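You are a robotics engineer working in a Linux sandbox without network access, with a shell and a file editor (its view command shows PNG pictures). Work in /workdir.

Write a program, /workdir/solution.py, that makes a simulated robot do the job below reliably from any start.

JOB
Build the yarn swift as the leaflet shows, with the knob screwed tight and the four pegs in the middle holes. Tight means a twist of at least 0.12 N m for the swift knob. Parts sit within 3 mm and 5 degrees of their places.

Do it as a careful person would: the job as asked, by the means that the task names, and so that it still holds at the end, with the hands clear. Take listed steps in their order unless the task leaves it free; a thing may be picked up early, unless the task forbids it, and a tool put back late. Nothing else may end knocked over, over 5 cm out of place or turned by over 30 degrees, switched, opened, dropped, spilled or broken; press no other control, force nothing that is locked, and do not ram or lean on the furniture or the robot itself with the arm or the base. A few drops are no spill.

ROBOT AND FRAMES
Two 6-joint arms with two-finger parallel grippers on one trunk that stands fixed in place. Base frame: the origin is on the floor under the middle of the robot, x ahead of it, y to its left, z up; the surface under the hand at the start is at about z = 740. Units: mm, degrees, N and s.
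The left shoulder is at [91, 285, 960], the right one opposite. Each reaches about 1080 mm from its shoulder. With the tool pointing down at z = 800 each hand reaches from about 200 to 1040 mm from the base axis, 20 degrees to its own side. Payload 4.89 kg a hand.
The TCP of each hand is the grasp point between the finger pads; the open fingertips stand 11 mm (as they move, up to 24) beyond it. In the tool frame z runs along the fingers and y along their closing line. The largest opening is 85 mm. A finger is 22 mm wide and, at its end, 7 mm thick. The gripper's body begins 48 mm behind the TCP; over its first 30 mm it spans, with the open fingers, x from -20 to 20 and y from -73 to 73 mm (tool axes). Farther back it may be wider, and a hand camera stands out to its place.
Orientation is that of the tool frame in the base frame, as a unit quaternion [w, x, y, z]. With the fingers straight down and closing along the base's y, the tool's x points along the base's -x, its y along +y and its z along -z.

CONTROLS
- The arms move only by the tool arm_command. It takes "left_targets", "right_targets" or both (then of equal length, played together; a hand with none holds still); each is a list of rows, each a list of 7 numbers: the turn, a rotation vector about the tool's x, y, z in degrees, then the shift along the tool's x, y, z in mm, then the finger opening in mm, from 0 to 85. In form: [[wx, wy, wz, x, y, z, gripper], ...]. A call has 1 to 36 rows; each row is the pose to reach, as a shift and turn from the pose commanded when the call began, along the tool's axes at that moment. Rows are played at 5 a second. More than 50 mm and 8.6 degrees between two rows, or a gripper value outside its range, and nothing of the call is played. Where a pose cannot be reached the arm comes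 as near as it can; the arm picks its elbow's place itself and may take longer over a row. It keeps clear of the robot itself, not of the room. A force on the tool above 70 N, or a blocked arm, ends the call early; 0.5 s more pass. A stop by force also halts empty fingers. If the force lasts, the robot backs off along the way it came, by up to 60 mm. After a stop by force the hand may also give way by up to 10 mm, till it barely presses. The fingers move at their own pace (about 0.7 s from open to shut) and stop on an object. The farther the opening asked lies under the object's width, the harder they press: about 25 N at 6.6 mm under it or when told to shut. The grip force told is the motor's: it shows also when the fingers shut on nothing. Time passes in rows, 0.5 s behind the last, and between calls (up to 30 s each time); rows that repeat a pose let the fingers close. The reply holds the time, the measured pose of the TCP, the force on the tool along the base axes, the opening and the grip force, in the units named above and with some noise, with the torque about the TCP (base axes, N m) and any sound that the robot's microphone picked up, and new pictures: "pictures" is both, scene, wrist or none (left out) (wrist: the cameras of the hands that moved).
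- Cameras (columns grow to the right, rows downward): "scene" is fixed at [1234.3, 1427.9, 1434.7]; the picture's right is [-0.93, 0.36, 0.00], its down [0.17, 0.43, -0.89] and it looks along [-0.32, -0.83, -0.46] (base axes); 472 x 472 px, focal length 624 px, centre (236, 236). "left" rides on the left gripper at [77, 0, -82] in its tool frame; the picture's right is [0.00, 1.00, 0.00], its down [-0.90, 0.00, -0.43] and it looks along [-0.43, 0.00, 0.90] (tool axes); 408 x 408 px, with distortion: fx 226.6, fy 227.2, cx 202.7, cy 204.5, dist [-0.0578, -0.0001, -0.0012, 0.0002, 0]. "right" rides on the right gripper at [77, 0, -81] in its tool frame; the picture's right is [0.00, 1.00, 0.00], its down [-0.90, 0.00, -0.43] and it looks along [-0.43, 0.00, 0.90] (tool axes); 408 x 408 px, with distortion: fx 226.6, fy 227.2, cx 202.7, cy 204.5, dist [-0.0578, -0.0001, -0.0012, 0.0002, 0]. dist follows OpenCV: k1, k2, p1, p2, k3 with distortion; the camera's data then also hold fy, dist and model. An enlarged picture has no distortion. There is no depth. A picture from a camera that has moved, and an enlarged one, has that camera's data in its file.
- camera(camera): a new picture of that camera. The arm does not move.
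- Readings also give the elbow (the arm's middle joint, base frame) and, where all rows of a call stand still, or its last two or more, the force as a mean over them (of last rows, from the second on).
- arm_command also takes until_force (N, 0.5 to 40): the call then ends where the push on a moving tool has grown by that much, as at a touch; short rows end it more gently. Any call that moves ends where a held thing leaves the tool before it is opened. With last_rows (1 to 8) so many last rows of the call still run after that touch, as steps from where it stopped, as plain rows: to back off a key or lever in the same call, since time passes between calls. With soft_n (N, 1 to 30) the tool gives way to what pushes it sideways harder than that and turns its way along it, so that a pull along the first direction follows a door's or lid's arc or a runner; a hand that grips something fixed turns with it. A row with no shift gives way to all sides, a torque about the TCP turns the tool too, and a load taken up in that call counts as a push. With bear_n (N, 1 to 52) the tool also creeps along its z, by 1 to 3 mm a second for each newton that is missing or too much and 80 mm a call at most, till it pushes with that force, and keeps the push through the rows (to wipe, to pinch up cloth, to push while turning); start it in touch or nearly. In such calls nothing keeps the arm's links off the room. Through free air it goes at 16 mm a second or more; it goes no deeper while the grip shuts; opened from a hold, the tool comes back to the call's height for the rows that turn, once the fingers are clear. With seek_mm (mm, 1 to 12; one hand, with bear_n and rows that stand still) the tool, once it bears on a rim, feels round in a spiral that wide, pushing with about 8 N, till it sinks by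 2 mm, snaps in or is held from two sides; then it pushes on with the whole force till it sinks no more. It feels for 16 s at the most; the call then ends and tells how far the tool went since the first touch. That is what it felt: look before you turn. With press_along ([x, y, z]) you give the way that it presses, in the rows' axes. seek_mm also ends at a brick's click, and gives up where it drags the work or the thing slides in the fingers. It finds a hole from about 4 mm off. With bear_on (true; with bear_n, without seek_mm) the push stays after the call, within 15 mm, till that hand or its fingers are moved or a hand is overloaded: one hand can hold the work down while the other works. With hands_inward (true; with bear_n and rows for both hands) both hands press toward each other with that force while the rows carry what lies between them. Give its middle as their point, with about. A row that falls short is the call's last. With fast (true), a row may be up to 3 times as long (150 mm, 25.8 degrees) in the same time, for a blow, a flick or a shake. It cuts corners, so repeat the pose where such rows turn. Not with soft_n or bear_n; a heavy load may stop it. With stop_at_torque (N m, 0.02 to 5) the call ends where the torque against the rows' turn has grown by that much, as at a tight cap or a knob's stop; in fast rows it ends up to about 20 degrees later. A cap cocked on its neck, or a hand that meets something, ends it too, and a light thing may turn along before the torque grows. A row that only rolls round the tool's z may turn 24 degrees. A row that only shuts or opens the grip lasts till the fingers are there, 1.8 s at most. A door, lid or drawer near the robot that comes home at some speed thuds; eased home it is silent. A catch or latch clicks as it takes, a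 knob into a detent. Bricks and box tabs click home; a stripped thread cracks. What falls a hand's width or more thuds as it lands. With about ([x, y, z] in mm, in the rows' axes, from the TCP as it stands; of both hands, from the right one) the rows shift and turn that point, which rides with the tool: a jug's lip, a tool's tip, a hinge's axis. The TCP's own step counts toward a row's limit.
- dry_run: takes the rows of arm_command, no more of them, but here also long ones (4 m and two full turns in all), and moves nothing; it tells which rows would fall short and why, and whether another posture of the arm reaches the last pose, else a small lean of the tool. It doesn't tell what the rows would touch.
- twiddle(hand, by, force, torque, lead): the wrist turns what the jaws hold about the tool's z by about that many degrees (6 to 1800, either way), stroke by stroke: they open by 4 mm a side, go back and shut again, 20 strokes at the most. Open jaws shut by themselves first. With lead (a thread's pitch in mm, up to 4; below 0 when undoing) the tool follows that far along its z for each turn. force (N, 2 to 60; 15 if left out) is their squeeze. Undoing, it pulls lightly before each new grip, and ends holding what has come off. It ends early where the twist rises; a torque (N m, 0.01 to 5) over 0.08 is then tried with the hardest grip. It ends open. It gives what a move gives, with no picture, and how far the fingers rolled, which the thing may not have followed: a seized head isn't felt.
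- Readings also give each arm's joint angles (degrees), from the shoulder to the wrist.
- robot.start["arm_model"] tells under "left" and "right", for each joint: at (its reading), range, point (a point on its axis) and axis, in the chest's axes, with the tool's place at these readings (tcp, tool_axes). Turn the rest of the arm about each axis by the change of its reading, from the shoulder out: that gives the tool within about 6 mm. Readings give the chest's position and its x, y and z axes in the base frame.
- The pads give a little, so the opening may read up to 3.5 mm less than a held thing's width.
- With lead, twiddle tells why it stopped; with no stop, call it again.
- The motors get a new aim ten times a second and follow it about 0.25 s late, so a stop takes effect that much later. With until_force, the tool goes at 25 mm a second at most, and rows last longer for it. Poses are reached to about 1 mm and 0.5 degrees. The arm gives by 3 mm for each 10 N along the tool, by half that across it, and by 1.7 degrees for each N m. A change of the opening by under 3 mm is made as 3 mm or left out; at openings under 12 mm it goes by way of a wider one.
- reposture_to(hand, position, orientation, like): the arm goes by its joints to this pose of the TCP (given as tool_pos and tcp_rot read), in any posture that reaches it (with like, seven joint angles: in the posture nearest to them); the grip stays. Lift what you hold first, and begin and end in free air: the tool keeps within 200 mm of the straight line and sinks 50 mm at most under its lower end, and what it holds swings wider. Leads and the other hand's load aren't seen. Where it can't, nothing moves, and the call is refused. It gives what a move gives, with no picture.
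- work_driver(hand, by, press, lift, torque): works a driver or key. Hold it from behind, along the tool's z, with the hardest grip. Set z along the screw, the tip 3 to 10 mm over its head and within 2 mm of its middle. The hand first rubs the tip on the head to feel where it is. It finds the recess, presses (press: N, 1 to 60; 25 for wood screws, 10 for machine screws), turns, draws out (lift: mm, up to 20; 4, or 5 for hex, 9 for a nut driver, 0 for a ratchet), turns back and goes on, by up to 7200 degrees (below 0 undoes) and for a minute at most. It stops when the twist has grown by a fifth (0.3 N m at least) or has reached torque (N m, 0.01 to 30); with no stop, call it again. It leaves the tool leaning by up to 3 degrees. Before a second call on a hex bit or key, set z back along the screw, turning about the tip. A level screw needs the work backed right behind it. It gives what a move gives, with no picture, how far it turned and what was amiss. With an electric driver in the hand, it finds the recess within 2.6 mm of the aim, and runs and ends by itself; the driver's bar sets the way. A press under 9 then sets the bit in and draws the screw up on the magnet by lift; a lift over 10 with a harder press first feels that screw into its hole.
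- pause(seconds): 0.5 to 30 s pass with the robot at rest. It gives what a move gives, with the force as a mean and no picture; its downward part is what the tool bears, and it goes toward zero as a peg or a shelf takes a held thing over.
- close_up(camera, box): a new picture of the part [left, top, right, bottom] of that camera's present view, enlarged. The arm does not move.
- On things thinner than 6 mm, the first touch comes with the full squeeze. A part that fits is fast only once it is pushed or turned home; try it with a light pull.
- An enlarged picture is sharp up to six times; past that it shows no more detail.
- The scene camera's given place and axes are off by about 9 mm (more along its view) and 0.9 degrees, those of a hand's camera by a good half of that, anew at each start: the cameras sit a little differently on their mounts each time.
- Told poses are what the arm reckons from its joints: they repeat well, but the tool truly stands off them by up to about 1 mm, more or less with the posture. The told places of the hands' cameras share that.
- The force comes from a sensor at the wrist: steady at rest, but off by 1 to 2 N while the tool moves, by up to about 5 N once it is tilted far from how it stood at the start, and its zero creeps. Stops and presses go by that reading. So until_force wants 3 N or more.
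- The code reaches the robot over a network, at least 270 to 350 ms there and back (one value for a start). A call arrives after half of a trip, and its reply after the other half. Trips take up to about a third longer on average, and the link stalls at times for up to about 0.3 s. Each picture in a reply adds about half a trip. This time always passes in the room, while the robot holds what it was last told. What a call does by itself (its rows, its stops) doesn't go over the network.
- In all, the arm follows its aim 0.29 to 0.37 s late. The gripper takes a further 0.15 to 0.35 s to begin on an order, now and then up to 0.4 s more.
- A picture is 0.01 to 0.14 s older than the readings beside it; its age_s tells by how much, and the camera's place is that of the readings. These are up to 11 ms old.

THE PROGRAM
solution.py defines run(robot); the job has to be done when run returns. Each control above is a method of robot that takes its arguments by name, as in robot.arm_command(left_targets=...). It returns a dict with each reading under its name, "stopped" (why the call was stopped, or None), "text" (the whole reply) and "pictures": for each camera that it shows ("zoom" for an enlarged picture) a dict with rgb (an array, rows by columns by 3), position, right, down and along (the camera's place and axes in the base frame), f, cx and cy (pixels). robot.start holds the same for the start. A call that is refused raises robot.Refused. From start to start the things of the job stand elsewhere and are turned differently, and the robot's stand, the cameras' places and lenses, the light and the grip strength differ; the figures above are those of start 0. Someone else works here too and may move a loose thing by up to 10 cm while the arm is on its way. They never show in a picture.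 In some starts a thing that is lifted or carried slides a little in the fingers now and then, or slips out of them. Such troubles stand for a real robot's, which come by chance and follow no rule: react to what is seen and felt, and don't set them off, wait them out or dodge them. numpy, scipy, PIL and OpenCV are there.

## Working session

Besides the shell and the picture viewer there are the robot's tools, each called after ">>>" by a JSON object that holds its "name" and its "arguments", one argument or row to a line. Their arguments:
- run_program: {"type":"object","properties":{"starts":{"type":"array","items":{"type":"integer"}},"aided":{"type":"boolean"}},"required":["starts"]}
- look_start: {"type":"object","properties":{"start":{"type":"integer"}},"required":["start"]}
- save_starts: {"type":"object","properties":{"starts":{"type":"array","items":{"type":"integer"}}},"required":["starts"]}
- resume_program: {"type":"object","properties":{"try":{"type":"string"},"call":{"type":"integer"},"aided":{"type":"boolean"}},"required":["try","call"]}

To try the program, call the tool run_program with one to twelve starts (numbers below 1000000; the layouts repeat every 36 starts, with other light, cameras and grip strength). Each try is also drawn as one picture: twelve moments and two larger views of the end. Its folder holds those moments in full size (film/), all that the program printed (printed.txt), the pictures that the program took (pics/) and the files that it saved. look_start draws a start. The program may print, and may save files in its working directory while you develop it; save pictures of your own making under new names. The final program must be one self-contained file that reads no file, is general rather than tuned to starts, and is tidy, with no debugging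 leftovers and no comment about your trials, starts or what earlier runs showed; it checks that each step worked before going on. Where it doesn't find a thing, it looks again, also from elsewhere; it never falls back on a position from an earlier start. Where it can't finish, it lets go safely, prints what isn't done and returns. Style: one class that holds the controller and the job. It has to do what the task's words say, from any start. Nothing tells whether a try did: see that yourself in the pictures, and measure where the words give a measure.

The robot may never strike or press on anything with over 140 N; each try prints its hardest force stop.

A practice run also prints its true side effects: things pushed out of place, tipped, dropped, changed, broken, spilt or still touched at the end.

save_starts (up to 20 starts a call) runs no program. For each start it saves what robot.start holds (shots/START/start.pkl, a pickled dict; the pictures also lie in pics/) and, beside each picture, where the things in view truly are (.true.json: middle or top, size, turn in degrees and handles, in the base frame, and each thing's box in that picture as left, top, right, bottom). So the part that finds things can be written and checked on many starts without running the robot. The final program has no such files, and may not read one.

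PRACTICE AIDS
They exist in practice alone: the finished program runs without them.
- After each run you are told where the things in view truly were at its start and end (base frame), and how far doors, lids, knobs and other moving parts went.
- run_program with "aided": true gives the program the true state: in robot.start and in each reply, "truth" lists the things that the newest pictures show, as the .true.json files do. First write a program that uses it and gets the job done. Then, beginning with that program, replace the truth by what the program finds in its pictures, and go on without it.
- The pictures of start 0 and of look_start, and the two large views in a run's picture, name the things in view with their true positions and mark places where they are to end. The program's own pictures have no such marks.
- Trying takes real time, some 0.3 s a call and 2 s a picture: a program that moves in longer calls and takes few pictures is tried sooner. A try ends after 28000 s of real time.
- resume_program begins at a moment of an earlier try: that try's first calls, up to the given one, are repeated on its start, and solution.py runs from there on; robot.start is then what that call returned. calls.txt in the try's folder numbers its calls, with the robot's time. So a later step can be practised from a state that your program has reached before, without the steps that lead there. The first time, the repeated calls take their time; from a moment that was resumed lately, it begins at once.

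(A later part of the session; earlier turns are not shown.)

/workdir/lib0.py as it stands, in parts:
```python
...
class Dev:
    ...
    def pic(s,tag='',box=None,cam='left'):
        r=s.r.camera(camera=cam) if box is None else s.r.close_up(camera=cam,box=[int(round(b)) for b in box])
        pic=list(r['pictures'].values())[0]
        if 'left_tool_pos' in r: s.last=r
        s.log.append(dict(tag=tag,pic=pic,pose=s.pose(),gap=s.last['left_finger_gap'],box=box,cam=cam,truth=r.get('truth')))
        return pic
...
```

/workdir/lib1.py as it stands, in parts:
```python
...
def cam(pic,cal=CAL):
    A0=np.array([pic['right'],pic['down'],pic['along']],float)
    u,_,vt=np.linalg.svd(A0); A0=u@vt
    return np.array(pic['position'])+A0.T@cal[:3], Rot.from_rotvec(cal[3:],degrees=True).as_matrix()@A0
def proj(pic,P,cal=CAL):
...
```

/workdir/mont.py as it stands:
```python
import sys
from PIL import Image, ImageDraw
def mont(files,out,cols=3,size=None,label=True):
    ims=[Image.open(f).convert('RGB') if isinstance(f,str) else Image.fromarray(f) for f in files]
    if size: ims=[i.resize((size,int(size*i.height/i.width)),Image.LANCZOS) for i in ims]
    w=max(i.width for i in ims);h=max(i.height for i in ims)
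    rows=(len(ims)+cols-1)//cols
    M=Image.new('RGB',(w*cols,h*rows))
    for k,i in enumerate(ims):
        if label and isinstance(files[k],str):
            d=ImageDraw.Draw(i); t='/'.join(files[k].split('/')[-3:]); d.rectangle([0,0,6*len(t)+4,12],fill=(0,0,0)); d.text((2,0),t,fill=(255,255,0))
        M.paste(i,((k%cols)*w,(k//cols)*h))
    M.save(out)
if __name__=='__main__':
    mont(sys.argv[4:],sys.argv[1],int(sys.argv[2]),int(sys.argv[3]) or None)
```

View /workdir/tmp/a.png

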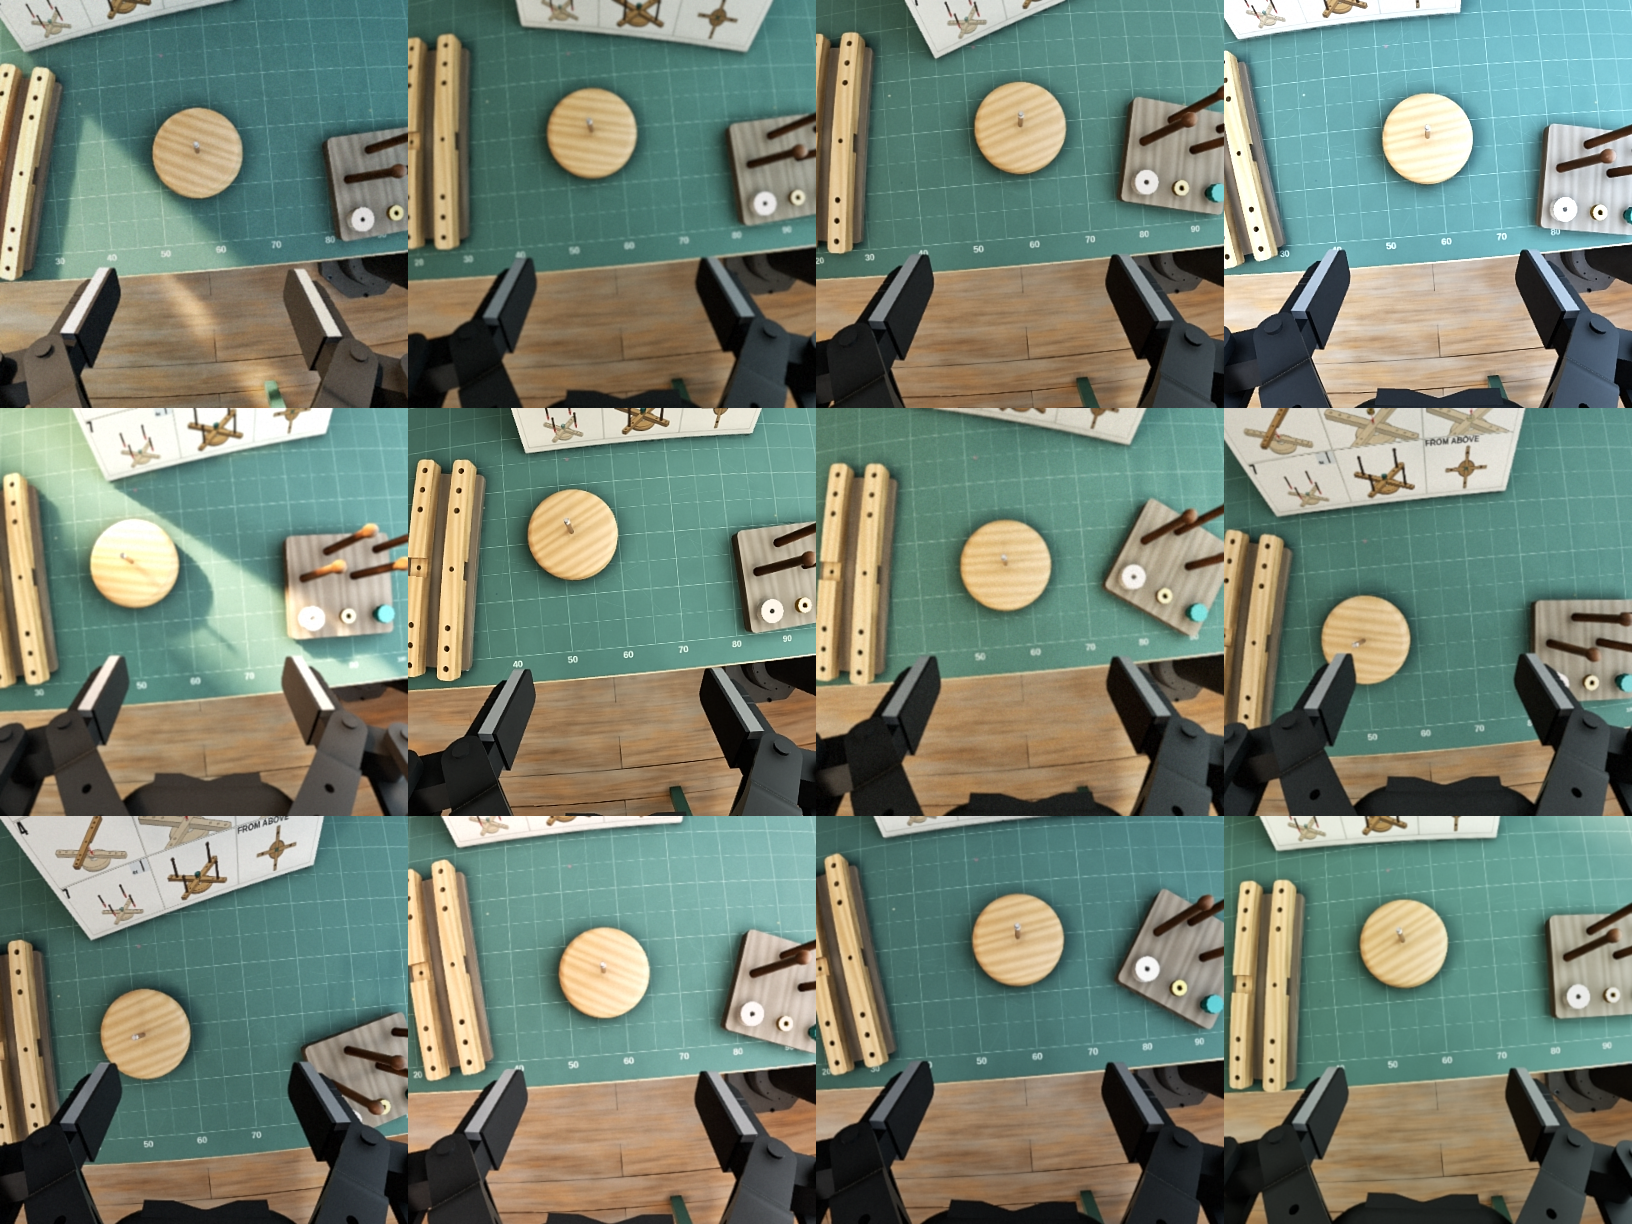

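```bash
mkdir -p /workdir/src && cd /workdir && cat > src/a_head.py <<'E'
"""Builds the yarn swift with the left hand and its camera. Units: mm, degrees, N."""
import itertools
from types import SimpleNamespace as Record

import cv2
import numpy as np
from scipy import ndimage
from scipy.optimize import least_squares
from scipy.spatial.transform import Rotation

UP = np.array([0.0, 0.0, 1.0])


class SwiftBuilder:
    """Sight, motion and the steps of the leaflet.

    A thing is a record of its kind, place p and axes R. Its origin is the middle of its
    underside (of a peg: the middle of the ball). An attitude of the hand is (yaw, roll, lean);
    with a positive lean the fingers point toward the camera's side.
    """

    ARMS = ('lower arm', 'upper arm')
    HOLES = (-170, -135, -100, 100, 135, 170)
    BALL = [(9.5 * np.cos(a), 9.5 * np.sin(a)) for a in np.linspace(-1.5, 1.5, 17)]
    # Outlines: convex solids as lists of (radius, height), rims as (x, radius, height).
    SOLIDS = {
        'base': [[(76.9, 7), (76.9, 22.5), (72.1, 30.3)]],
        'spindle': [[(3.96, 71.6), (3.96, 77.4), (2.9, 80)]],
        'peg': [BALL, [(6.25, -7), (7.65, -105.5)], [(4.5, -105.5), (4.5, -119), (3, -121.5)]],
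        'seated peg': [BALL, [(6.25, -7), (7.65, -105.5)]],
    }
    RIMS = {
        'bush': [(0, 19.8, 14), (0, 4.8, 14)],
        'collar': [(0, 12.8, 9), (0, 5.2, 9)],
        'knob': [(0, 15.3, 22)],
        'arm': [(x, 4.9, 18) for x in HOLES],
        'lower arm': [(x, 4.9, 18) for x in HOLES] + [(0, 4.3, 9)],
        'upper arm': [(x, 4.9, 18) for x in HOLES] + [(0, 4.3, 18)],
    }
    # Length, width and height of each part, and where its underside belongs over the table.
    SIZE = {'base': (152, 152, 32), 'bush': (40, 40, 14), 'collar': (26, 26, 9),
            'knob': (32, 32, 22), 'lower arm': (380, 32, 18), 'upper arm': (380, 32, 18),
            'peg': (19, 19, 0)}
    SEAT = {'bush': 32, 'lower arm': 46, 'upper arm': 46, 'collar': 64, 'knob': 73}
    SPINDLE = 80
    SHOULDER, TIP = 105.5, 121.5    # of a peg, under the middle of its ball
    SUPPORTS = (20, 0, 9, 32)       # peg board, table, arm board, base
E
cat > src/b_sight.py <<'E'

    # ------------------------------------------------------------------ geometry

    @staticmethod
    def heading(yaw):
        return np.array([np.cos(np.radians(yaw)), np.sin(np.radians(yaw)), 0.0])

    @staticmethod
    def bearing(vector):
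        return np.degrees(np.arctan2(vector[1], vector[0]))

    @staticmethod
    def turned(yaw):
        return Rotation.from_euler('z', yaw, degrees=True).as_matrix()

    @staticmethod
    def axes(attitude):
        yaw, roll, lean = attitude
        return Rotation.from_euler('ZXY', [yaw, roll, lean + 180], degrees=True).as_matrix()

    @staticmethod
    def ring(radius, height, x=0.0, count=48):
        a = np.arange(count) * 2 * np.pi / count
        return np.stack([x + radius * np.cos(a), radius * np.sin(a), np.full(count, height)], 1)

    @staticmethod
    def corners(box):
        return np.array(list(itertools.product(*box)), float)

    @staticmethod
    def fingertip(gap):
        """How far the fingertips stand beyond the TCP at this opening."""
        return 57.15 * np.sqrt(1 - (gap / 114.3 - 0.1028) ** 2) - 32.85

    def thing(self, kind, p, R=np.eye(3)):
        return Record(kind=kind, p=np.array(p, float), R=R)

    def box(self, kind):
        length, width, height = self.SIZE[kind]
        heights = (-self.TIP, 9.5) if kind == 'peg' else (0, height)
        return (-length / 2, length / 2), (-width / 2, width / 2), heights

    def in_hand(self):
        """The held thing in the base frame."""
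        p, R = self.pose()
        return self.thing(self.held.kind, p + R @ self.held.p, R @ self.held.R)

    def note_in_hand(self, thing):
        p, R = self.pose()
        self.held = self.thing(thing.kind, R.T @ (thing.p - p), R.T @ thing.R)

    # ------------------------------------------------------------------ pictures

    def look(self):
        return self.prepared(self.robot.camera(camera='left')['pictures']['left'])

    def enlarge(self, pic, point, radius):
        """A close-up of the ball of this radius round a point of the present view."""
        size = len(pic['rgb'])
        half = float(np.clip(radius * self.scale(pic, point), 34, 130))
        u, v = np.clip(self.project(pic, point), half, size - half)
        box = [int(round(edge)) for edge in (u - half, v - half, u + half, v + half)]
        return self.prepared(self.robot.close_up(camera='left', box=box)['pictures']['zoom'])

    def prepared(self, pic):
        """The picture with what belongs to it: camera axes, hand pose, opening and load."""
        u, _, vt = np.linalg.svd(np.array([pic['right'], pic['down'], pic['along']], float))
        return dict(pic, axes=u @ vt, pose=self.pose(), gap=self.gap(),
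                    load=self.in_hand() if self.held else None,
                    smooth=cv2.GaussianBlur(pic['rgb'].astype(np.float32), (0, 0), 0.8))

    def camera(self, pic, mount=None):
        """True place and axes of the camera, given the shift and turn it has on its mount."""
        mount = self.mount if mount is None else mount
        turn = Rotation.from_rotvec(mount[3:], degrees=True).as_matrix()
        return pic['position'] + pic['axes'].T @ mount[:3], turn @ pic['axes']

    def project(self, pic, points, mount=None):
        eye, axes = self.camera(pic, mount)
        v = (points - eye) @ axes.T
        depth = np.maximum(v[..., 2], 1)
        x, y = np.clip(v[..., 0] / depth, -2, 2), np.clip(v[..., 1] / depth, -2, 2)
        if 'dist' in pic:
            k1, k2, p1, p2, k3 = pic['dist']
            r = x * x + y * y
            near = np.minimum(r, 2.5)
            k = 1 + near * (k1 + near * (k2 + near * k3))
            x, y = (x * k + 2 * p1 * x * y + p2 * (r + 2 * x * x),
                    y * k + 2 * p2 * x * y + p1 * (r + 2 * y * y))
        return np.stack([pic['cx'] + pic['f'] * x, pic['cy'] + pic.get('fy', pic['f']) * y], -1) - 0.5

    def scale(self, pic, point):
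        """Pixels to the millimetre at a point."""
        eye, axes = self.camera(pic)
        return pic['f'] / max((point - eye) @ axes[2], 40)

    def at_height(self, pic, point, z):
        """The point at height z that the picture shows in the same place."""
        eye = self.camera(pic)[0]
        return eye + (point - eye) * (z - eye[2]) / (point[2] - eye[2])

    def unhidden(self, pic, with_load=True):
        """Mask of the pixels that neither the hand nor its load covers."""
        p, R = pic['pose']
        half, tip = pic['gap'] / 2, self.fingertip(pic['gap'])
        finger = self.corners([(-11.5, 11.5), (half, half + 14), (tip - 39, tip + 0.5)])
        links = np.vstack([self.corners([(-14, 14), (half + 1, half + 23), (tip - 33, tip - 40)]),
                           self.corners([(-21, 21), (max(half - 28, 5), half + 45), (-48, -60)])])
        palm = self.corners([(-21, 21), (0, 60), (-47, -60)])
        clouds = [p + (c * [1, side, 1]) @ R.T for c in (finger, links, palm) for side in (1, -1)]
        if with_load and pic['load']:
            load = pic['load']
            cloud = self.corners(self.box(load.kind))
            clouds.append(load.p + np.vstack([cloud * [k, 1, 1] for k in (1, 0.6, 0.3)]) @ load.R.T)
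        mask = np.ones(pic['rgb'].shape[:2], np.uint8)
        for cloud in clouds:
            cv2.fillConvexPoly(mask, cv2.convexHull(self.project(pic, cloud).round().astype(np.int32)), 0)
        return cv2.erode(mask, np.ones((5, 5), np.uint8), borderValue=0)

    @staticmethod
    def sample(image, uv):
        uv = uv.astype(np.float32)
        return cv2.remap(image, uv[..., 0], uv[..., 1], cv2.INTER_LINEAR)

    def plan_view(self, pic, z, pitch):
        """The picture laid on a level plane: grid points, their colours, and which are seen."""
        eye, axes = self.camera(pic)
        middle = eye + axes[2] * (z - eye[2]) / axes[2][2]
        steps = np.arange(-1.1 * (eye[2] - z), 1.1 * (eye[2] - z), pitch)
        grid = middle + np.stack(np.meshgrid(steps, steps, [0.0]), -1)[:, :, 0]
        uv = self.project(pic, grid)
        return grid, self.sample(pic['smooth'], uv), self.sample(self.unhidden(pic), uv) > 0

    # ------------------------------------------------------------------ fitting outlines

    def outline(self, pic, kind, p, R, mount=None, held=False):
        """The visible outline, piece by piece, as (points in the thing's frame, pixels, normals)."""
        loops, hulls = [], []
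        for solid in self.SOLIDS.get(kind, ()):
            cloud = np.vstack([self.ring(r, z, count=120 if r > 30 else 40) for r, z in solid])
            uv = self.project(pic, p + cloud @ R.T, mount).astype(np.float32)
            order = cv2.convexHull(uv, returnPoints=False)[:, 0]
            hulls.append(uv[order])
            order = np.r_[order, order[0]]
            way = np.r_[0, np.cumsum(np.linalg.norm(np.diff(uv[order], axis=0), axis=1))]
            at = np.linspace(0, way[-1], int(np.clip(way[-1] / 2, 24, 110)), endpoint=False)
            loops.append(np.stack([np.interp(at, way, column) for column in cloud[order].T], 1))
        loops += [self.ring(r, z, x, 72 if r > 10 else 24) for x, r, z in self.RIMS.get(kind, ())]
        mask, pieces = self.unhidden(pic, not held), []
        for index, points in enumerate(loops):
            uv = self.project(pic, p + points @ R.T, mount)
            along = np.roll(uv, -1, 0) - np.roll(uv, 1, 0)
            normal = along[:, ::-1] * [1, -1] / (np.linalg.norm(along, axis=1)[:, None] + 1e-9)
            keep = self.sample(mask, uv[None])[0] > 0
            for other, hull in enumerate(hulls):
                if other != index:
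                    keep &= [cv2.pointPolygonTest(hull, tuple(map(float, q)), True) < -1 for q in uv]
            if keep.sum() >= 8:
                pieces.append((points[keep], uv[keep], normal[keep]))
        if pieces and 'arm' not in kind:
            pieces = [tuple(np.vstack(part) for part in zip(*pieces))]
        return pieces

    @staticmethod
    def edge_image(pic, kind):
        """Bare steel mirrors its surroundings, so it is told by hue more than by brightness."""
        image = pic['smooth']
        return image - 0.7 * image.mean(2, keepdims=True) if kind == 'spindle' else image

    @staticmethod
    def best_shift(image, uv, normal, reach):
        """The whole-pixel shift that lays an outline best on the picture's edges."""
        pad = ((reach + 1, reach + 1), (reach + 1, reach + 1), (0, 0))
        gy, gx = (np.pad(g, pad) for g in np.gradient(cv2.GaussianBlur(image, (0, 0), 1), axis=(0, 1)))
        score = 0
        for (u, v), (nu, nv) in zip(uv.round().astype(int) + 1, normal):
            window = np.s_[v:v + 2 * reach + 1, u:u + 2 * reach + 1]
            across = np.linalg.norm(gx[window] * nu + gy[window] * nv, axis=2)
            along = np.linalg.norm(gy[window] * nu - gx[window] * nv, axis=2)
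            edge = np.maximum(across - along, 0)
            score = score + edge / (edge + 8)
        row, column = np.unravel_index(np.argmax(score), score.shape)
        return np.array([column, row]) - reach

    def edges(self, image, uv, normal, reach):
        """For each outline point: how far along its normal the edge lies, and whether there is one."""
        steps = np.arange(-reach - 1, reach + 1.01, 0.5)
        line = uv[:, None] + steps[None, :, None] * normal[:, None]
        aside = (normal[:, ::-1] * [1, -1])[:, None]
        left, middle, right = (self.sample(image, line + k * aside) for k in (-1, 0, 1))
        profile = (left + middle + right) / 3
        slope = np.linalg.norm(profile[:, 2:] - profile[:, :-2], axis=2)
        peak = np.zeros(slope.shape, bool)
        peak[:, 1:-1] = (slope[:, 1:-1] >= slope[:, :-2]) & (slope[:, 1:-1] >= slope[:, 2:])
        steps, rows = steps[1:-1], np.arange(len(uv))
        best = np.argmax(slope * peak * np.exp(-0.5 * (steps / reach) ** 2), 1).clip(1, len(steps) - 2)
        a, b, c = (slope[rows, best + k] for k in (-1, 0, 1))
        slant = np.linalg.norm(left - right, axis=2)[rows, best + 1] / 2
        found = peak[rows, best] & (b > 4) & (slant < 0.7 * b)
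        return steps[best] + (0.25 * (a - c) / np.minimum(a - 2 * b + c, -1e-6)).clip(-0.5, 0.5), found

    def fit(self, views, thing, spread, slack, held=False, calibrate=False):
        """Lays a thing's outline on one or more views, each a (picture, kind of outline).

        spread tells how far it may lie off (x, y, z and the turns about them, in its own frame),
        slack how far the first, coarse search goes. The answer also holds the share of the outline
        that lies on edges (match, of the worst view) and how many pieces of it do (pieces).
        """
        spread = np.r_[spread, np.array([6, 6, 6, 0.7, 0.7, 0.7]) * calibrate]
        free = np.flatnonzero(spread)

        def state(x):
            change = np.zeros(12)
            change[free] = x * spread[free]
            turn = Rotation.from_rotvec(change[3:6], degrees=True).as_matrix()
            return thing.p + thing.R @ change[:3], thing.R @ turn, self.mount + change[6:]

        def misfit(x, targets):
            p, R, mount = state(x)
            gaps = [((self.project(pic, p + points @ R.T, mount) - goal) * normal).sum(1)
                    for pic, points, goal, normal in targets]
            return np.concatenate([g / np.sqrt(1 + abs(g) / 0.6) for g in gaps] + [x])

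        def pieces(x):
            for view, (pic, kind) in enumerate(views):
                for piece in self.outline(pic, kind, *state(x), held):
                    yield (view, pic, self.edge_image(pic, kind), self.scale(pic, thing.p), *piece)

        x = np.zeros(len(free))
        for stage in range(0 if slack else 1, 5):
            targets = []
            for _, pic, image, scale, points, uv, normal in pieces(x):
                if stage == 0:
                    shift = self.best_shift(image, uv, normal, int(min(slack * scale, 110)) + 1)
                    targets.append((pic, points, uv + shift, normal))
                    continue
                reach = max(2.0, min(scale * (1.6, 1.0, 0.7, 0.5)[stage - 1], 10))
                offset, found = self.edges(image, uv, normal, reach)
                targets.append((pic, points[found], (uv + offset[:, None] * normal)[found], normal[found]))
            if len(free):
                x = least_squares(misfit, x, args=(targets,), max_nfev=15).x
        hits, good = [[] for _ in views], 0
        for view, _, image, scale, _, uv, normal in pieces(x):
            near = max(0.8, scale * (0.8 if thing.kind == 'knob' else 0.35))
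            offset, found = self.edges(image, uv, normal, 2 * near)
            hit = found & (abs(offset) < near)
            hits[view] += list(hit)
            good += hit.mean() > 0.55
        p, R, mount = state(x)
        match = min(np.mean(hit) if len(hit) >= 16 else 0 for hit in hits)
        return Record(kind=thing.kind, p=p, R=R, mount=mount, match=match, pieces=good)

    # ------------------------------------------------------------------ finding things

    @staticmethod
    def disc_means(image, pitch, inner, outer, sectors=1):
        """Means of the image over the sectors of a ring round each pixel."""
        steps = np.arange(-int(outer / pitch) - 1, int(outer / pitch) + 2) * pitch
        x, y = np.meshgrid(steps, steps)
        inside = (np.hypot(x, y) >= inner) & (np.hypot(x, y) <= outer)
        sector = (np.arctan2(y, x) / (2 * np.pi) * sectors + 0.5) % sectors // 1
        kernels = [(inside & (sector == k)).astype(np.float32) for k in range(sectors)]
        return np.array([cv2.filter2D(image, -1, kernel / kernel.sum()) for kernel in kernels])

    @staticmethod
    def peaks(score, grid, apart, floor, count):
        rows, columns = np.nonzero((score == ndimage.maximum_filter(score, apart)) & (score > floor))
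        order = np.argsort(-score[rows, columns])[:count]
        return grid[rows[order], columns[order]]

    def round_spots(self, pic, kind, z, count):
        """Middles of the likeliest round patches of this part's size and colour at height z."""
        radius = self.SIZE[kind][0] / 2 - (3 if kind == 'base' else 0)
        pitch = radius / 7
        grid, colour, seen = self.plan_view(pic, z, pitch)
        colour = np.sqrt(colour + 10)
        bore = 6 if kind in ('bush', 'collar') else 25 if kind == 'base' else 0
        inside = self.disc_means(colour, pitch, bore, 0.85 * radius)[0]
        square = self.disc_means(colour ** 2, pitch, bore, 0.85 * radius)[0]
        around = self.disc_means(colour, pitch, 1.12 * radius, 1.45 * radius, 8)
        contrast = np.sort(np.linalg.norm(around - inside, axis=3), 0)[2:5].mean(0)
        score = contrast - np.sqrt(abs(square - inside ** 2).sum(2)) * (0.5 if kind == 'peg' else 1)
        r, g, b = np.moveaxis(inside ** 2, 2, 0)
        if kind == 'knob':
            score *= (g > 1.2 * r) & (b > 1.2 * r)
        elif kind == 'peg':
            score *= (r > 1.08 * g) & (r > 1.25 * b)
        else:
            score *= (r > 0.88 * g) & (r > 100)
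        if bore == 6:
            score += np.minimum(inside - self.disc_means(colour, pitch, 0, 3.5)[0], 3).mean(2) * (score > 0)
        score *= self.disc_means(seen.astype(np.float32), pitch, 0, 1.2 * radius)[0] > 0.85
        return self.peaks(score, grid, 9, 0.8, count)

    def spot_base(self, pic):
        for spot in self.round_spots(pic, 'base', self.table + 28, 3):
            base = self.fit([(pic, 'base')], self.thing('base', spot - 28 * UP), (20, 20, 8, 0, 0, 0), 15)
            if base.match > 0.55 and abs(base.p[2] - self.table) < 22:
                return self.thing('base', self.at_height(pic, base.p + 25 * UP, self.table + 25) - 25 * UP)
        return None

    def spot_discs(self, pic, kind):
        """Bushes, collars or knobs that the picture seems to show, the likeliest first."""
        height, found = self.SIZE[kind][2], []
        for spot in self.round_spots(pic, kind, self.table + 12 + height, 4):
            disc = self.fit([(pic, kind)], self.thing(kind, spot - height * UP), (8, 8, 10, 0, 0, 0), 6)
            if disc.match > 0.55:
                found.append(disc)
        return found

    def spot_pegs(self, pic):
        """The pegs that stand in their board."""
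        found = []
        for spot in self.round_spots(pic, 'peg', self.table + 20 + self.SHOULDER, 10):
            peg = self.fit([(pic, 'seated peg')], self.thing('peg', spot), (6, 6, 1, 1, 1, 0), 5)
            if peg.match > 0.6 and all(np.linalg.norm(peg.p - other.p) > 20 for other in found):
                found.append(peg)
        return found

    def spot_arms(self, pic, z):
        """The arms whose undersides are near height z, found by their rows of three holes."""
        grid, colour, seen = self.plan_view(pic, z + 18, 1.5)
        red = np.sqrt(colour[..., 0] + 10)
        depth = np.sort(self.disc_means(red, 1.5, 7.5, 12, 8), 0)[1] - self.disc_means(red, 1.5, 0, 3.5)[0]
        holes = self.peaks(depth * seen, grid, 9, 1.0, 60)
        found = []
        for first, last in itertools.combinations(holes, 2):
            middle, span = (first + last) / 2, np.linalg.norm(last - first)
            if abs(span - 70) > 8 or np.linalg.norm(holes - middle, axis=1).min() > 2.5:
                continue
            for inward in (last - first, first - last):
                if any(abs(arm.R.T @ (middle - arm.p))[1] < 12 for arm in found):
                    break
                others = middle + np.outer([235, 270, 305], inward / 70)
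                apart = np.linalg.norm(others[:, None] - holes, axis=2)
                if apart.min() > 13:
                    continue
                index, hole = np.unravel_index(apart.argmin(), apart.shape)
                inward = (holes[hole] - middle) / (235 + 35 * index)
                top = middle + 135 * inward
                eye = self.camera(pic)[0]
                top = eye + (top - eye) / np.linalg.norm(inward)
                arm = self.thing('arm', top - 18 * UP, self.turned(self.bearing(inward)))
                arm = self.fit([(pic, 'arm')], arm, (5, 5, 8, 0, 0, 3), 3)
                if arm.pieces >= 4:
                    found.append(arm)
        return found

    def notch_side(self, pic, arm):
        """Which arm it is: the one with its notch up shows two steps across its top."""
        close = self.enlarge(pic, arm.p + 18 * UP, 45)
        across = np.linspace(-11, 11, 12)
        along = np.arange(-26, 26.1, 0.5)
        top = np.stack(np.meshgrid(along, across, [18.0]), -1)[:, :, 0]
        profile = self.sample(close['smooth'], self.project(close, arm.p + top @ arm.R.T))
        step = np.linalg.norm(np.median(profile[:, 3:] - profile[:, :-3], 0), axis=1)
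        at = (along[3:] + along[:-3]) / 2
        steps = [step[abs(at - side * 16.25) < 2].max() for side in (1, -1)]
        return 'lower arm' if min(steps) > 6 and max(steps) > 20 else 'upper arm'

    def ground(self, pic):
        """Grid points on the table's plane, with masks: bare mat, and covered by something."""
        grid, colour, seen = self.plan_view(pic, self.table, 3)
        green = (colour[..., 1] > 1.07 * colour[..., 0] + 3) & seen
        green = ndimage.binary_opening(green, iterations=2)
        green = ndimage.binary_closing(green, iterations=3) & seen
        labels, count = ndimage.label(green)
        sizes = ndimage.sum(green, labels, range(count + 1))
        green &= sizes[labels] > 500
        table = np.zeros(green.shape, np.uint8)
        if green.any():
            cv2.fillConvexPoly(table, cv2.convexHull(cv2.findNonZero(green.astype(np.uint8))), 1)
        inner = ndimage.binary_erosion(table, iterations=3)
        pale = (colour.min(2) > 0.82 * colour.max(2)) & (colour.min(2) > 130) & seen & ~green
        return Record(grid=grid, bare=green, covered=inner & seen & ~green, pale=pale)
E
cat > t4.py <<'E'
import pickle,sys,time,glob
src=open('src/a_head.py').read()+open('src/b_sight.py').read()+'''
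    def pose(self): return self._pose
    def gap(self): return self._gap
'''
exec(src)
from mont import mont
S=[0,1,3,4,5,6,7,9,12,14,18,19]
def mk():
    b=SwiftBuilder(); b.mount=np.zeros(6); b.table=740.; b.held=None; return b
def prep(b,l):
    b._pose=l['pose']; b._gap=l.get('gap',85); return b.prepared(l['pic'])
def load(s): return pickle.load(open(f'runs/008_start{s}/log.pkl','rb'))
def tr(L,n): return [t for t in L[0]['truth'] if t['name']==n]
def draw(b,pic,kind,t,im=None,held=False,k=1):
    im=cv2.resize(pic['rgb'],None,fx=k,fy=k,interpolation=cv2.INTER_CUBIC) if im is None else im
    for _,uv,_ in b.outline(pic,kind,t.p,t.R,held=held):
        for u,v in ((uv+.5)*k-.5).round().astype(int): im[v,u]=(255,0,255)
    return im
if __name__=='__main__':
  old=pickle.load(open('tmp/cals2.pkl','rb')); out={}
  for s in S:
    L=load(s); b=mk(); t0=time.time(); B=np.array(tr(L,'swift base')[0]['centre'][:2])
    r=[b.spot_base(prep(b,l)) for l in L[1:4]]
    base=[x for x in r if x][0]
    views=[(prep(b,l),l['tag']) for l in L if l['tag'] in('base','spindle')]
    f=b.fit([v for v in views if v[1]=='base'],base,(20,20,3,0,0,0),35,calibrate=True); b.mount=f.mount; m1=f.match
    f=b.fit(views,f,(5,5,3,0,0,0),2.5,calibrate=True); b.mount=f.mount
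    out[s]=f
    print(s,[None if x is None else int(np.linalg.norm(x.p[:2]-B)) for x in r],round(m1,2),round(f.match,2),(f.mount-old[s][:6]).round(2),(f.p-[*old[s][6:8],740]).round(2),round(time.time()-t0,1))
  pickle.dump(out,open('tmp/cals3.pkl','wb'))
E
python3 t4.py
```

```text
0 [9, 9, 11] 0.96 0.51 [-0.26 -1.59 -0.63  0.24 -0.04  0.14] [ 0.32 -0.14 -1.81] 1.0
1 [8, 7, 6] 0.97 0.61 [-0.07 -0.54 -0.13  0.05 -0.   -0.01] [ 0.18 -0.05 -0.74] 0.8
3 [10, 4, 5] 0.73 0.44 [-0.52 -1.45 -0.85  0.17 -0.11  0.22] [ 0.41 -0.15 -1.01] 0.9
4 [2, 4, 7] 0.88 0.49 [-0.7  -1.16 -0.72  0.04 -0.15  0.26] [ 0.48 -0.2  -1.95] 0.8
5 [None, 5, 3] 0.25 0.66 [-0.14 -0.33 -0.31 -0.05 -0.02  0.11] [ 0.23  0.   -1.66] 0.9
6 [None, 5, 5] 0.76 0.55 [-0.71 -1.33 -0.74  0.09 -0.15  0.19] [ 0.48 -0.15 -1.18] 0.9
7 [3, 1, 2] 0.98 0.75 [-0.1  -0.64 -0.35  0.05 -0.01  0.05] [ 0.22 -0.04 -1.36] 0.8
9 [None, 6, 4] 0.78 0.54 [-0.66 -1.34 -0.85  0.11 -0.13  0.26] [ 0.47 -0.19 -2.17] 0.9
12 [None, 2, 5] 0.92 0.55 [-0.33 -0.9  -0.68  0.06 -0.08  0.15] [ 0.32 -0.1  -1.49] 0.9
14 [1, 2, 6] 0.83 0.54 [-0.37 -1.08 -0.67  0.04 -0.07  0.19] [ 0.45 -0.16 -1.66] 0.8
18 [7, 7, 12] 0.95 0.61 [-0.13 -0.81 -0.48  0.06 -0.02  0.11] [ 0.3  -0.11 -1.49] 0.9
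19 [12, 7, 5] 0.95 0.75 [-0.03 -0.61 -0.22  0.16 -0.01  0.04] [-0.01  0.03 -1.67] 0.9
```

```bash
cd /workdir && cat > t5.py <<'E'
from t4 import *
C=pickle.load(open('tmp/cals3.pkl','rb')); ims=[]
for s in (0,4,5):
    L=load(s); b=mk(); f=C[s]; b.mount=f.mount
    for l in L:
        if l['tag']=='spindle':
            p=prep(b,l); c=b.project(p,f.p+75*UP).round().astype(int); im=draw(b,p,'spindle',f,k=3); ims.append(im[3*c[1]-160:3*c[1]+160,3*c[0]-160:3*c[0]+160])
L=load(5); f=C[5]; b.mount=f.mount
for l in L:
    if l['tag']=='base':
        p=prep(b,l); im=draw(b,p,'base',f); m=b.unhidden(p); im[(cv2.morphologyEx(m,cv2.MORPH_GRADIENT,np.ones((2,2),np.uint8))>0)]=(255,0,0); ims.append(cv2.resize(im,(320,320),interpolation=cv2.INTER_AREA))
mont(ims,'tmp/a.png',5)
E
python3 t5.py
```

```text
(no output)
```

View /workdir/tmp/a.png

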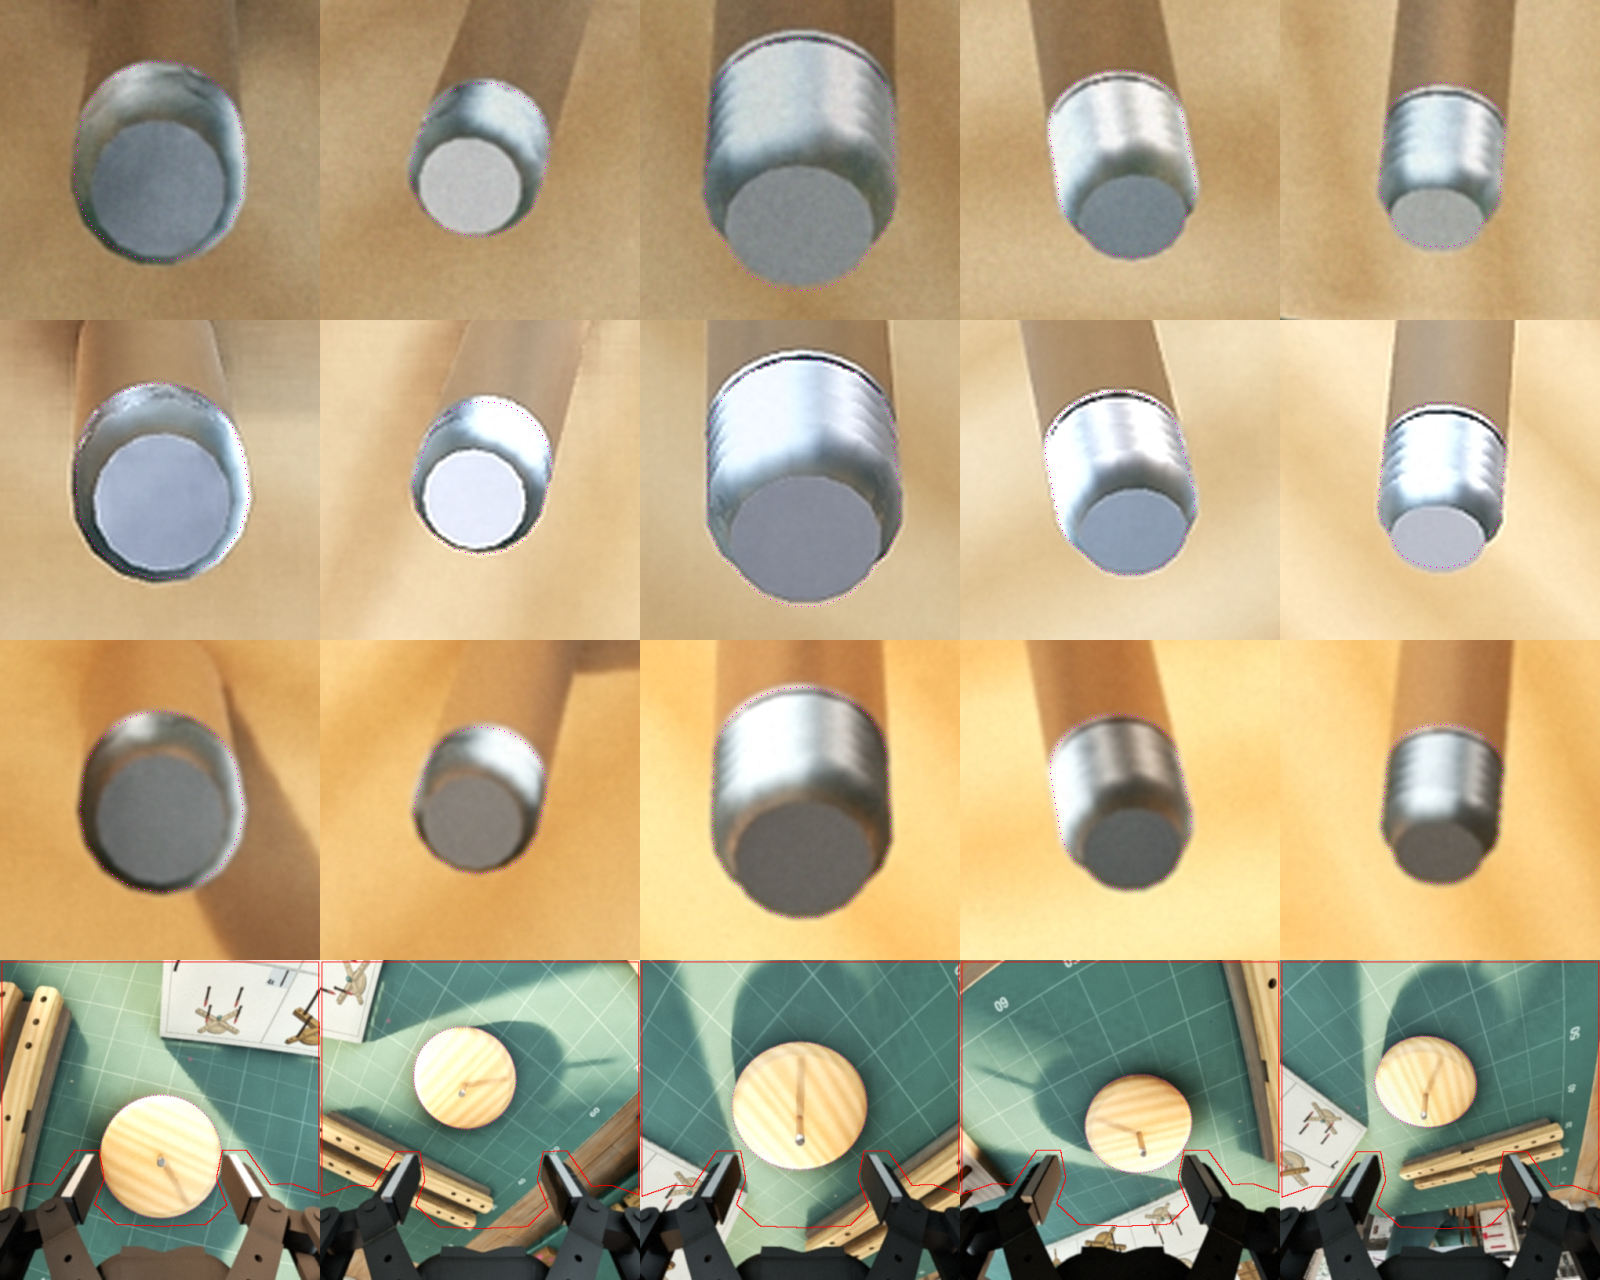

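```bash
cd /workdir && cat > t6.py <<'E'
from t4 import *
C=pickle.load(open('tmp/cals3.pkl','rb')); b=mk()
V={s:[(prep(b,l),l['tag']) for l in load(s) if l['tag'] in('base','spindle')] for s in S}
sh=np.array([76.2,5,22.5,72,31, 4,71.6,77.4,2.9,80.]); sh0=sh.copy(); X={s:np.r_[C[s].mount,C[s].p[:2]] for s in S}
def sol(sh): return {'base':[[(sh[0],sh[1]),(sh[0],sh[2]),(sh[3],sh[4])]],'spindle':[[(sh[5],sh[6]),(sh[5],sh[7]),(sh[8],sh[9])]]}
for it in range(3):
    b.SOLIDS=sol(sh); obs=[]
    for s in S:
        b.mount=X[s][:6]; f=b.fit(V[s],b.thing('base',[*X[s][6:],740]),(5,5,0,0,0,0),2.5,calibrate=True); b.mount=f.mount; X[s]=np.r_[f.mount,f.p[:2]]
        for pic,k in V[s]:
            _,uv,n=b.outline(pic,k,f.p,f.R)[0]; n=n*np.sign(((uv-uv.mean(0))*n).sum()); d,ok=b.edges(b.edge_image(pic,k),uv,n,2.5); obs.append((s,pic,k,(uv+d[:,None]*n)[ok],n[ok]))
    def res(x,split=False):
        so=sol(x[:10]); cl={k:np.vstack([b.ring(r,z,count=120) for r,z in v[0]]) for k,v in so.items()}; out=[]
        for s,pic,k,q,n in obs:
            y=x[10+8*S.index(s):][:8]; out.append((b.project(pic,cl[k]+[*y[6:],740],y[:6])@n.T).max(0)-(q*n).sum(1))
        return out if split else np.concatenate(out+[(x[:10]-sh0)*.3])
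    x=np.concatenate([sh]+[X[s] for s in S]); x=least_squares(res,x,loss='soft_l1',f_scale=.4,max_nfev=8).x; sh=x[:10]
    for i,s in enumerate(S): X[s]=x[10+8*i:][:8]
    print(sh.round(2)); 
R=res(x,True); print(np.array([np.median(abs(r)) for r in R]).reshape(12,10).mean(0).round(2))
old=pickle.load(open('tmp/cals2.pkl','rb'))
for s in S: print(s,(X[s]-old[s][:8]).round(2),(X[s][6:]-tr(load(s),'swift base')[0]['centre'][:2]).round(1))
E
python3 t6.py
```

```text
[75.32  4.77 23.57 76.3  15.48  4.   71.68 77.47  2.95 79.99]
[74.74  2.39 24.48 76.1  20.67  4.   71.67 77.48  2.94 80.01]
[74.6   1.83 24.65 76.18 20.43  4.   71.62 77.42  2.95 79.96]
[0.23 0.18 0.17 0.27 0.25 0.15 0.28 0.2  0.28 0.4 ]
0 [ 0.14  0.18  0.13  0.    0.03 -0.04 -0.1   0.06] [0.4 0.6]
1 [ 0.19  0.25  0.67 -0.06  0.04 -0.05  0.03  0.05] [-0.5 -0.1]
3 [-0.17 -0.19  0.13 -0.05 -0.04  0.09  0.15 -0.  ] [ 0.7 -0.3]
4 [ 0.03 -0.05 -0.08 -0.01  0.01  0.    0.02  0.02] [0.3 0.5]
5 [ 0.24  0.31  0.15 -0.03  0.05 -0.08 -0.11  0.15] [-0.7 -0.8]
6 [-0.19  0.08  0.23 -0.14 -0.04  0.06  0.2   0.  ] [0.5 0.2]
7 [ 0.25  0.18  0.29 -0.01  0.05 -0.08 -0.05  0.09] [-0.8  1.5]
9 [ 0.11  0.   -0.03 -0.01  0.03 -0.01 -0.01  0.06] [-0.5 -0.8]
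12 [ 0.08  0.05  0.1  -0.02  0.01 -0.01 -0.    0.07] [-0.2  0.9]
14 [ 0.02  0.01  0.07 -0.05  0.01  0.01  0.08  0.04] [-0.2 -0.9]
18 [ 0.17 -0.03  0.13  0.03  0.05 -0.05 -0.02  0.06] [0.1 0.3]
19 [ 0.32  0.52  0.25  0.05  0.06 -0.15 -0.31  0.21] [-0.3  1.2]
```

```bash
cd /workdir && python3 - <<'E'
import re
s=open('src/a_head.py').read()
s=s.replace("[[(76.9, 7), (76.9, 22.5), (72.1, 30.3)]]","[[(74.6, 1.8), (76.15, 20.4), (74.6, 24.7)]]").replace("[[(3.96, 71.6), (3.96, 77.4), (2.9, 80)]]","[[(4, 71.6), (4, 77.4), (2.95, 80)]]")
open('src/a_head.py','w').write(s)
s=open('src/b_sight.py').read()
s=s.replace("""        links = np.vstack([self.corners([(-14, 14), (half + 1, half + 23), (tip - 33, tip - 40)]),
                           self.corners([(-21, 21), (max(half - 28, 5), half + 45), (-48, -60)])])
        palm = self.corners([(-21, 21), (0, 60), (-47, -60)])
""","""        links = np.vstack([self.corners([(-14, 19), (half + 3, half + 24), (tip - 39, tip - 42)]),
                           self.corners([(-14, 20), (max(half - 20, 6), half + 36), (-52, -60)])])
        palm = self.corners([(-15, 15), (0, 45), (-52, -60)])
""")
open('src/b_sight.py','w').write(s)
E
python3 t4.py; cat > t7.py <<'E'
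from t4 import *
C=pickle.load(open('tmp/cals3.pkl','rb'))
for s in S:
    L=load(s); b=mk(); b.mount=C[s].mount; t0=time.time(); o=[]
    for i in (1,2,15,19,20):
        p=prep(b,L[i]); line=''
        for k,n in (('bush','nylon bush'),('collar','brass collar'),('knob','swift knob')):
            t=tr(L,n)[0]; P=np.r_[t['centre'][:2],760.]; r=b.spot_discs(p,k); uv=b.project(p,P+10*UP); vis=b.sample(b.unhidden(p),uv[None,None])[0,0]>0
            line+=('' if vis else '_')+(''.join('%s%d'%(k[0] if np.linalg.norm(b.at_height(p,x.p,760)-P)<4 else 'X',min(9,x.match*10)) for x in r) or '-')+' '
        r=b.spot_pegs(p); T=np.array([t['centre'][:2] for t in tr(L,'swift peg')])
        line+=''.join('%s%d'%('p' if np.linalg.norm(T-x.p[:2],axis=1).min()<3 else 'X',min(9,x.match*10)) for x in r)
        o.append(line)
    print(s,' | '.join(o),round(time.time()-t0,1))
    o=[]
    for i in (2,3,4):
        p=prep(b,L[i]); T=tr(L,'swift arm'); line=''
        for x in b.spot_arms(p,749):
            t=min(T,key=lambda t:np.linalg.norm(t['centre'][:2]-x.p[:2])); line+='%s %.1f n%d; '%((x.p-[*t['centre'][:2],749]).round(1),(b.bearing(x.R[:,0])-t['yaw']+90)%180-90,x.pieces)
        o.append(line)
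    print('     ',' | '.join(o))
E
python3 t7.py
```

```text
0 [8, 9, 11] 0.94 0.87 [ 0.09  0.14  0.22 -0.02  0.02 -0.02] [-0.05  0.04 -0.26] 0.8
1 [7, 7, 6] 0.93 0.95 [ 0.36  0.31  0.49  0.01  0.08 -0.14] [-0.11  0.11  0.72] 0.8
3 [11, 4, 7] 0.32 0.95 [-0.01 -0.12 -0.04  0.   -0.    0.02] [0.03 0.05 0.56] 0.8
4 [2, 4, 8] 0.94 0.94 [-0.02 -0.06  0.02 -0.04 -0.01  0.02] [ 0.07  0.01 -0.28] 0.7
5 [None, 5, 3] 0.9 0.89 [ 0.16  0.31  0.27 -0.06  0.03 -0.03] [-0.05  0.13 -0.32] 0.8
6 [None, 5, 5] 0.96 0.89 [-0.01  0.08  0.05 -0.07 -0.01 -0.03] [0.09 0.06 0.5 ] 0.9
7 [4, 0, 3] 0.93 0.89 [ 0.31  0.17  0.28  0.    0.07 -0.09] [-0.07  0.09  0.07] 0.8
9 [None, 6, 4] 0.96 0.93 [ 0.02 -0.01  0.08 -0.05  0.01  0.02] [ 0.07  0.03 -0.4 ] 0.8
12 [None, 2, 5] 0.92 0.93 [ 0.09  0.04  0.13 -0.02  0.02 -0.01] [ 0.    0.07 -0.04] 0.8
14 [1, 2, 7] 0.94 0.94 [ 0.02 -0.01  0.12 -0.05  0.01  0.01] [ 0.09  0.03 -0.11] 0.8
18 [8, 7, 14] 0.95 0.95 [ 0.19 -0.02  0.16  0.03  0.05 -0.06] [-0.02  0.06 -0.01] 0.8
19 [12, 7, 5] 0.94 0.73 [ 0.45  0.57  0.14  0.07  0.09 -0.21] [-0.38  0.24  0.35] 0.9
0 b8 c9 k9X5 p9p9 | b8 c8 _- p9 | b7 c8 k9 p9p9p8 | b7X5 c8 k9 p9p9p9p9 | b8 c8 k9  6.1
      [-0.   0.3 -1.7] 0.2 n6;  | [-0.2  0.1 -1.4] 0.2 n6; [ 0.6  0.5 -1.3] 0.2 n6;  | [-0.3  0.4 -1.4] 0.2 n5; [ 0.6  0.6 -1.5] 0.2 n6; 
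1 b7 c8 k9 p8p9 | b8 c9 _- p7 | b7 c7 k9 p9p9 | b6 c7 k9 p9p8p9 | b7 c7 k9 p9 6.3
      [-0.4  0.7 -1.1] -0.4 n6;  | [ 0.2 -0.3 -0.8] -0.3 n6; [ 0.4 -0.9 -0.9] -0.3 n6;  | [ 0.1 -0.7 -0.4] -0.3 n5; [-0.2 -0.3 -0.4] -0.4 n6; 
3 b7 c9 k9 p9 | b8 c9 -  | b7 c9 k9 p9p9p9 | b7 c8 k9 p9p9p9p9 | b8 c9 k9 p9p9 6.2
      [-0.6  0.7 -0.9] 0.6 n6;  | [ 0.4 -0.  -0.5] 0.6 n6; [ 0.2  0.5 -0.5] 0.6 n6;  | [ 0.3 -0.  -0.2] 0.6 n5; [ 0.3  0.4 -0.5] 0.6 n5; 
4 b7 c9 k9 p9p9p9 | b8 c9 _- p9X7 | b7 c8 k9 p9p9p9 | b6 c7 k9 p9p9p9p9 | b7 c8 k9 p9X7p9p9 6.0
      [ 1.2  1.2 -0.9] -0.2 n5;  | [ 1.   1.1 -1.3] -0.3 n6; [ 1.3  1.  -1. ] -0.3 n6;  | [ 0.7  0.9 -1.2] -0.3 n5; [ 1.   0.8 -1.1] -0.3 n6; 
5 b7 c8 k9 p7p7p8 | - c8 k9  | b5 c7 k9 p8p9 | b6 c7 k9 p9p6p8 | b5 c7 k9 p8p9 6.3
      [ 1.3 -0.8 -0.9] 0.2 n6;  | [ 0.4 -0.6 -1.8] 0.3 n6; [ 0.6 -0.5 -1.4] 0.3 n6;  | [ 0.1 -0.7 -1.7] 0.3 n5; [ 0.3 -0.7 -1.5] 0.2 n6; 
6 b7 c9 k9X5 p9p9 | b8 c9 _- X9 | b7 c8 k9 p9p9 | b8 c8 k9 p9p9p9 | b8 c9 k9 p9p9 6.1
      [0.6 1.2 0.9] -0.5 n6; [0.9 0.9 1.3] -0.5 n6;  | [ 0.1  1.2 -0.9] -0.2 n6; [ 0.4  1.1 -0.5] -0.3 n6;  | [ 0.   0.7 -0.2] -0.3 n5; [0.2 0.6 0.1] -0.3 n6; 
7 b8 c8 k9 p9p9p8 | b8 c8 k9 X6p8 | b6 c7 k9 p9p9 | b6 c7 k9 p9p9p9p9 | b7 c7 k9 p9p9 6.5
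      [-0.9  3.1 -2.1] 0.1 n6; [-1.1  3.5 -2. ] 0.1 n6;  | [-1.   2.4 -2.4] 0.4 n6; [-1.   2.9 -2.4] 0.3 n6;  | [-0.7  2.1 -1.4] 0.3 n5; [-0.9  2.5 -1.4] 0.2 n6; 
9 b7 c8 k9 p9p9p9 | _- c8 - p9p8 | b6 c7 k9 p8p9p9 | b6 c7 k9 p8p9p9 | b7 c8 k9  6.5
       | [ 0.2 -0.3 -2. ] 0.4 n6;  | [-0.1 -0.2 -1.2] 0.4 n5; 
12 b8 c8 k9 p9p8 | _- _- _- p9 | b7 c8 k9 p9p8 | b6 c7 k9 p9p8p9 | b8 c8 k9  6.1
      [-1.5  1.   0.5] -0.1 n4;  | [-0.1  1.5 -1.1] -0.2 n6; [ 0.2  1.5 -1. ] -0.1 n6;  | [-0.4  1.2 -0.9] -0.2 n5; [-0.1  1.2 -0.8] -0.2 n5; 
14 b7 c8 k9 p9p8p9 | b8 c8 _- p8 | b6 c8 k9 p9p9p9 | b6 c8 k9 p9p9p9p9 | b6 c8 k9 p9 6.2
      [-1.2 -0.6 -2.6] -0.7 n6; [-0.8 -0.9 -2. ] -0.4 n4;  | [-0.9 -1.5 -2.3] -0.6 n6; [-1.3 -1.1 -2.2] -0.5 n6;  | [-1.2 -0.8 -1.8] -0.5 n5; [-1.  -1.3 -1.9] -0.5 n6; 
18 b7 c9 k9 p9p8p9 | b8 c9 k9 p9 | b7 c8 k9 p9p9 | b7 c8 k9 p9p9p9p9 | b8 c9 k9 p9p9 6.2
      [-0.3  0.1 -1.1] 0.3 n6;  | [-0.4 -0.7 -0.8] 0.3 n6; [ 0.4 -0.1 -1. ] 0.3 n6;  | [ 0.  -0.2 -0.8] 0.3 n5; [ 0.7  0.3 -0.9] 0.3 n5; 
19 b7 c9 k9 p9p8p9 | b8 c8 _- p9X7 | b6 c8 k9 p8p9p9 | b6 c8 k9 p8p9p9 | b7 c8 k9X5 p9 6.9
      [-0.8  2.5 -1.1] 0.0 n6; [-0.6  3.1 -1.4] -0.0 n6;  | [-1.4  2.1 -2.9] 0.4 n6; [-1.3  2.6 -2.8] 0.3 n6;  | [-1.1  1.6 -1.8] 0.4 n5; [-0.9  2.3 -2.1] 0.2 n6; 
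```

```bash
cd /workdir && cat > t8.py <<'E'
from t4 import *
C=pickle.load(open('tmp/cals3.pkl','rb')); ims=[]
for s,i in ((0,1),(1,1),(3,1),(6,1),(12,1),(4,2),(6,2),(7,2),(19,2),(4,20),(9,20),(5,19)):
    L=load(s); b=mk(); b.mount=C[s].mount; p=prep(b,L[i]); im=p['rgb'].copy()
    for x in b.spot_pegs(p): draw(b,p,'seated peg',x,im)
    for q in b.round_spots(p,'peg',865.5,10): cv2.circle(im,tuple(b.project(p,q).round().astype(int)),2,(0,255,0),-1)
    ims.append(im)
mont(ims,'tmp/a.png',4)
E
python3 t8.py
```

```text
(no output)
```

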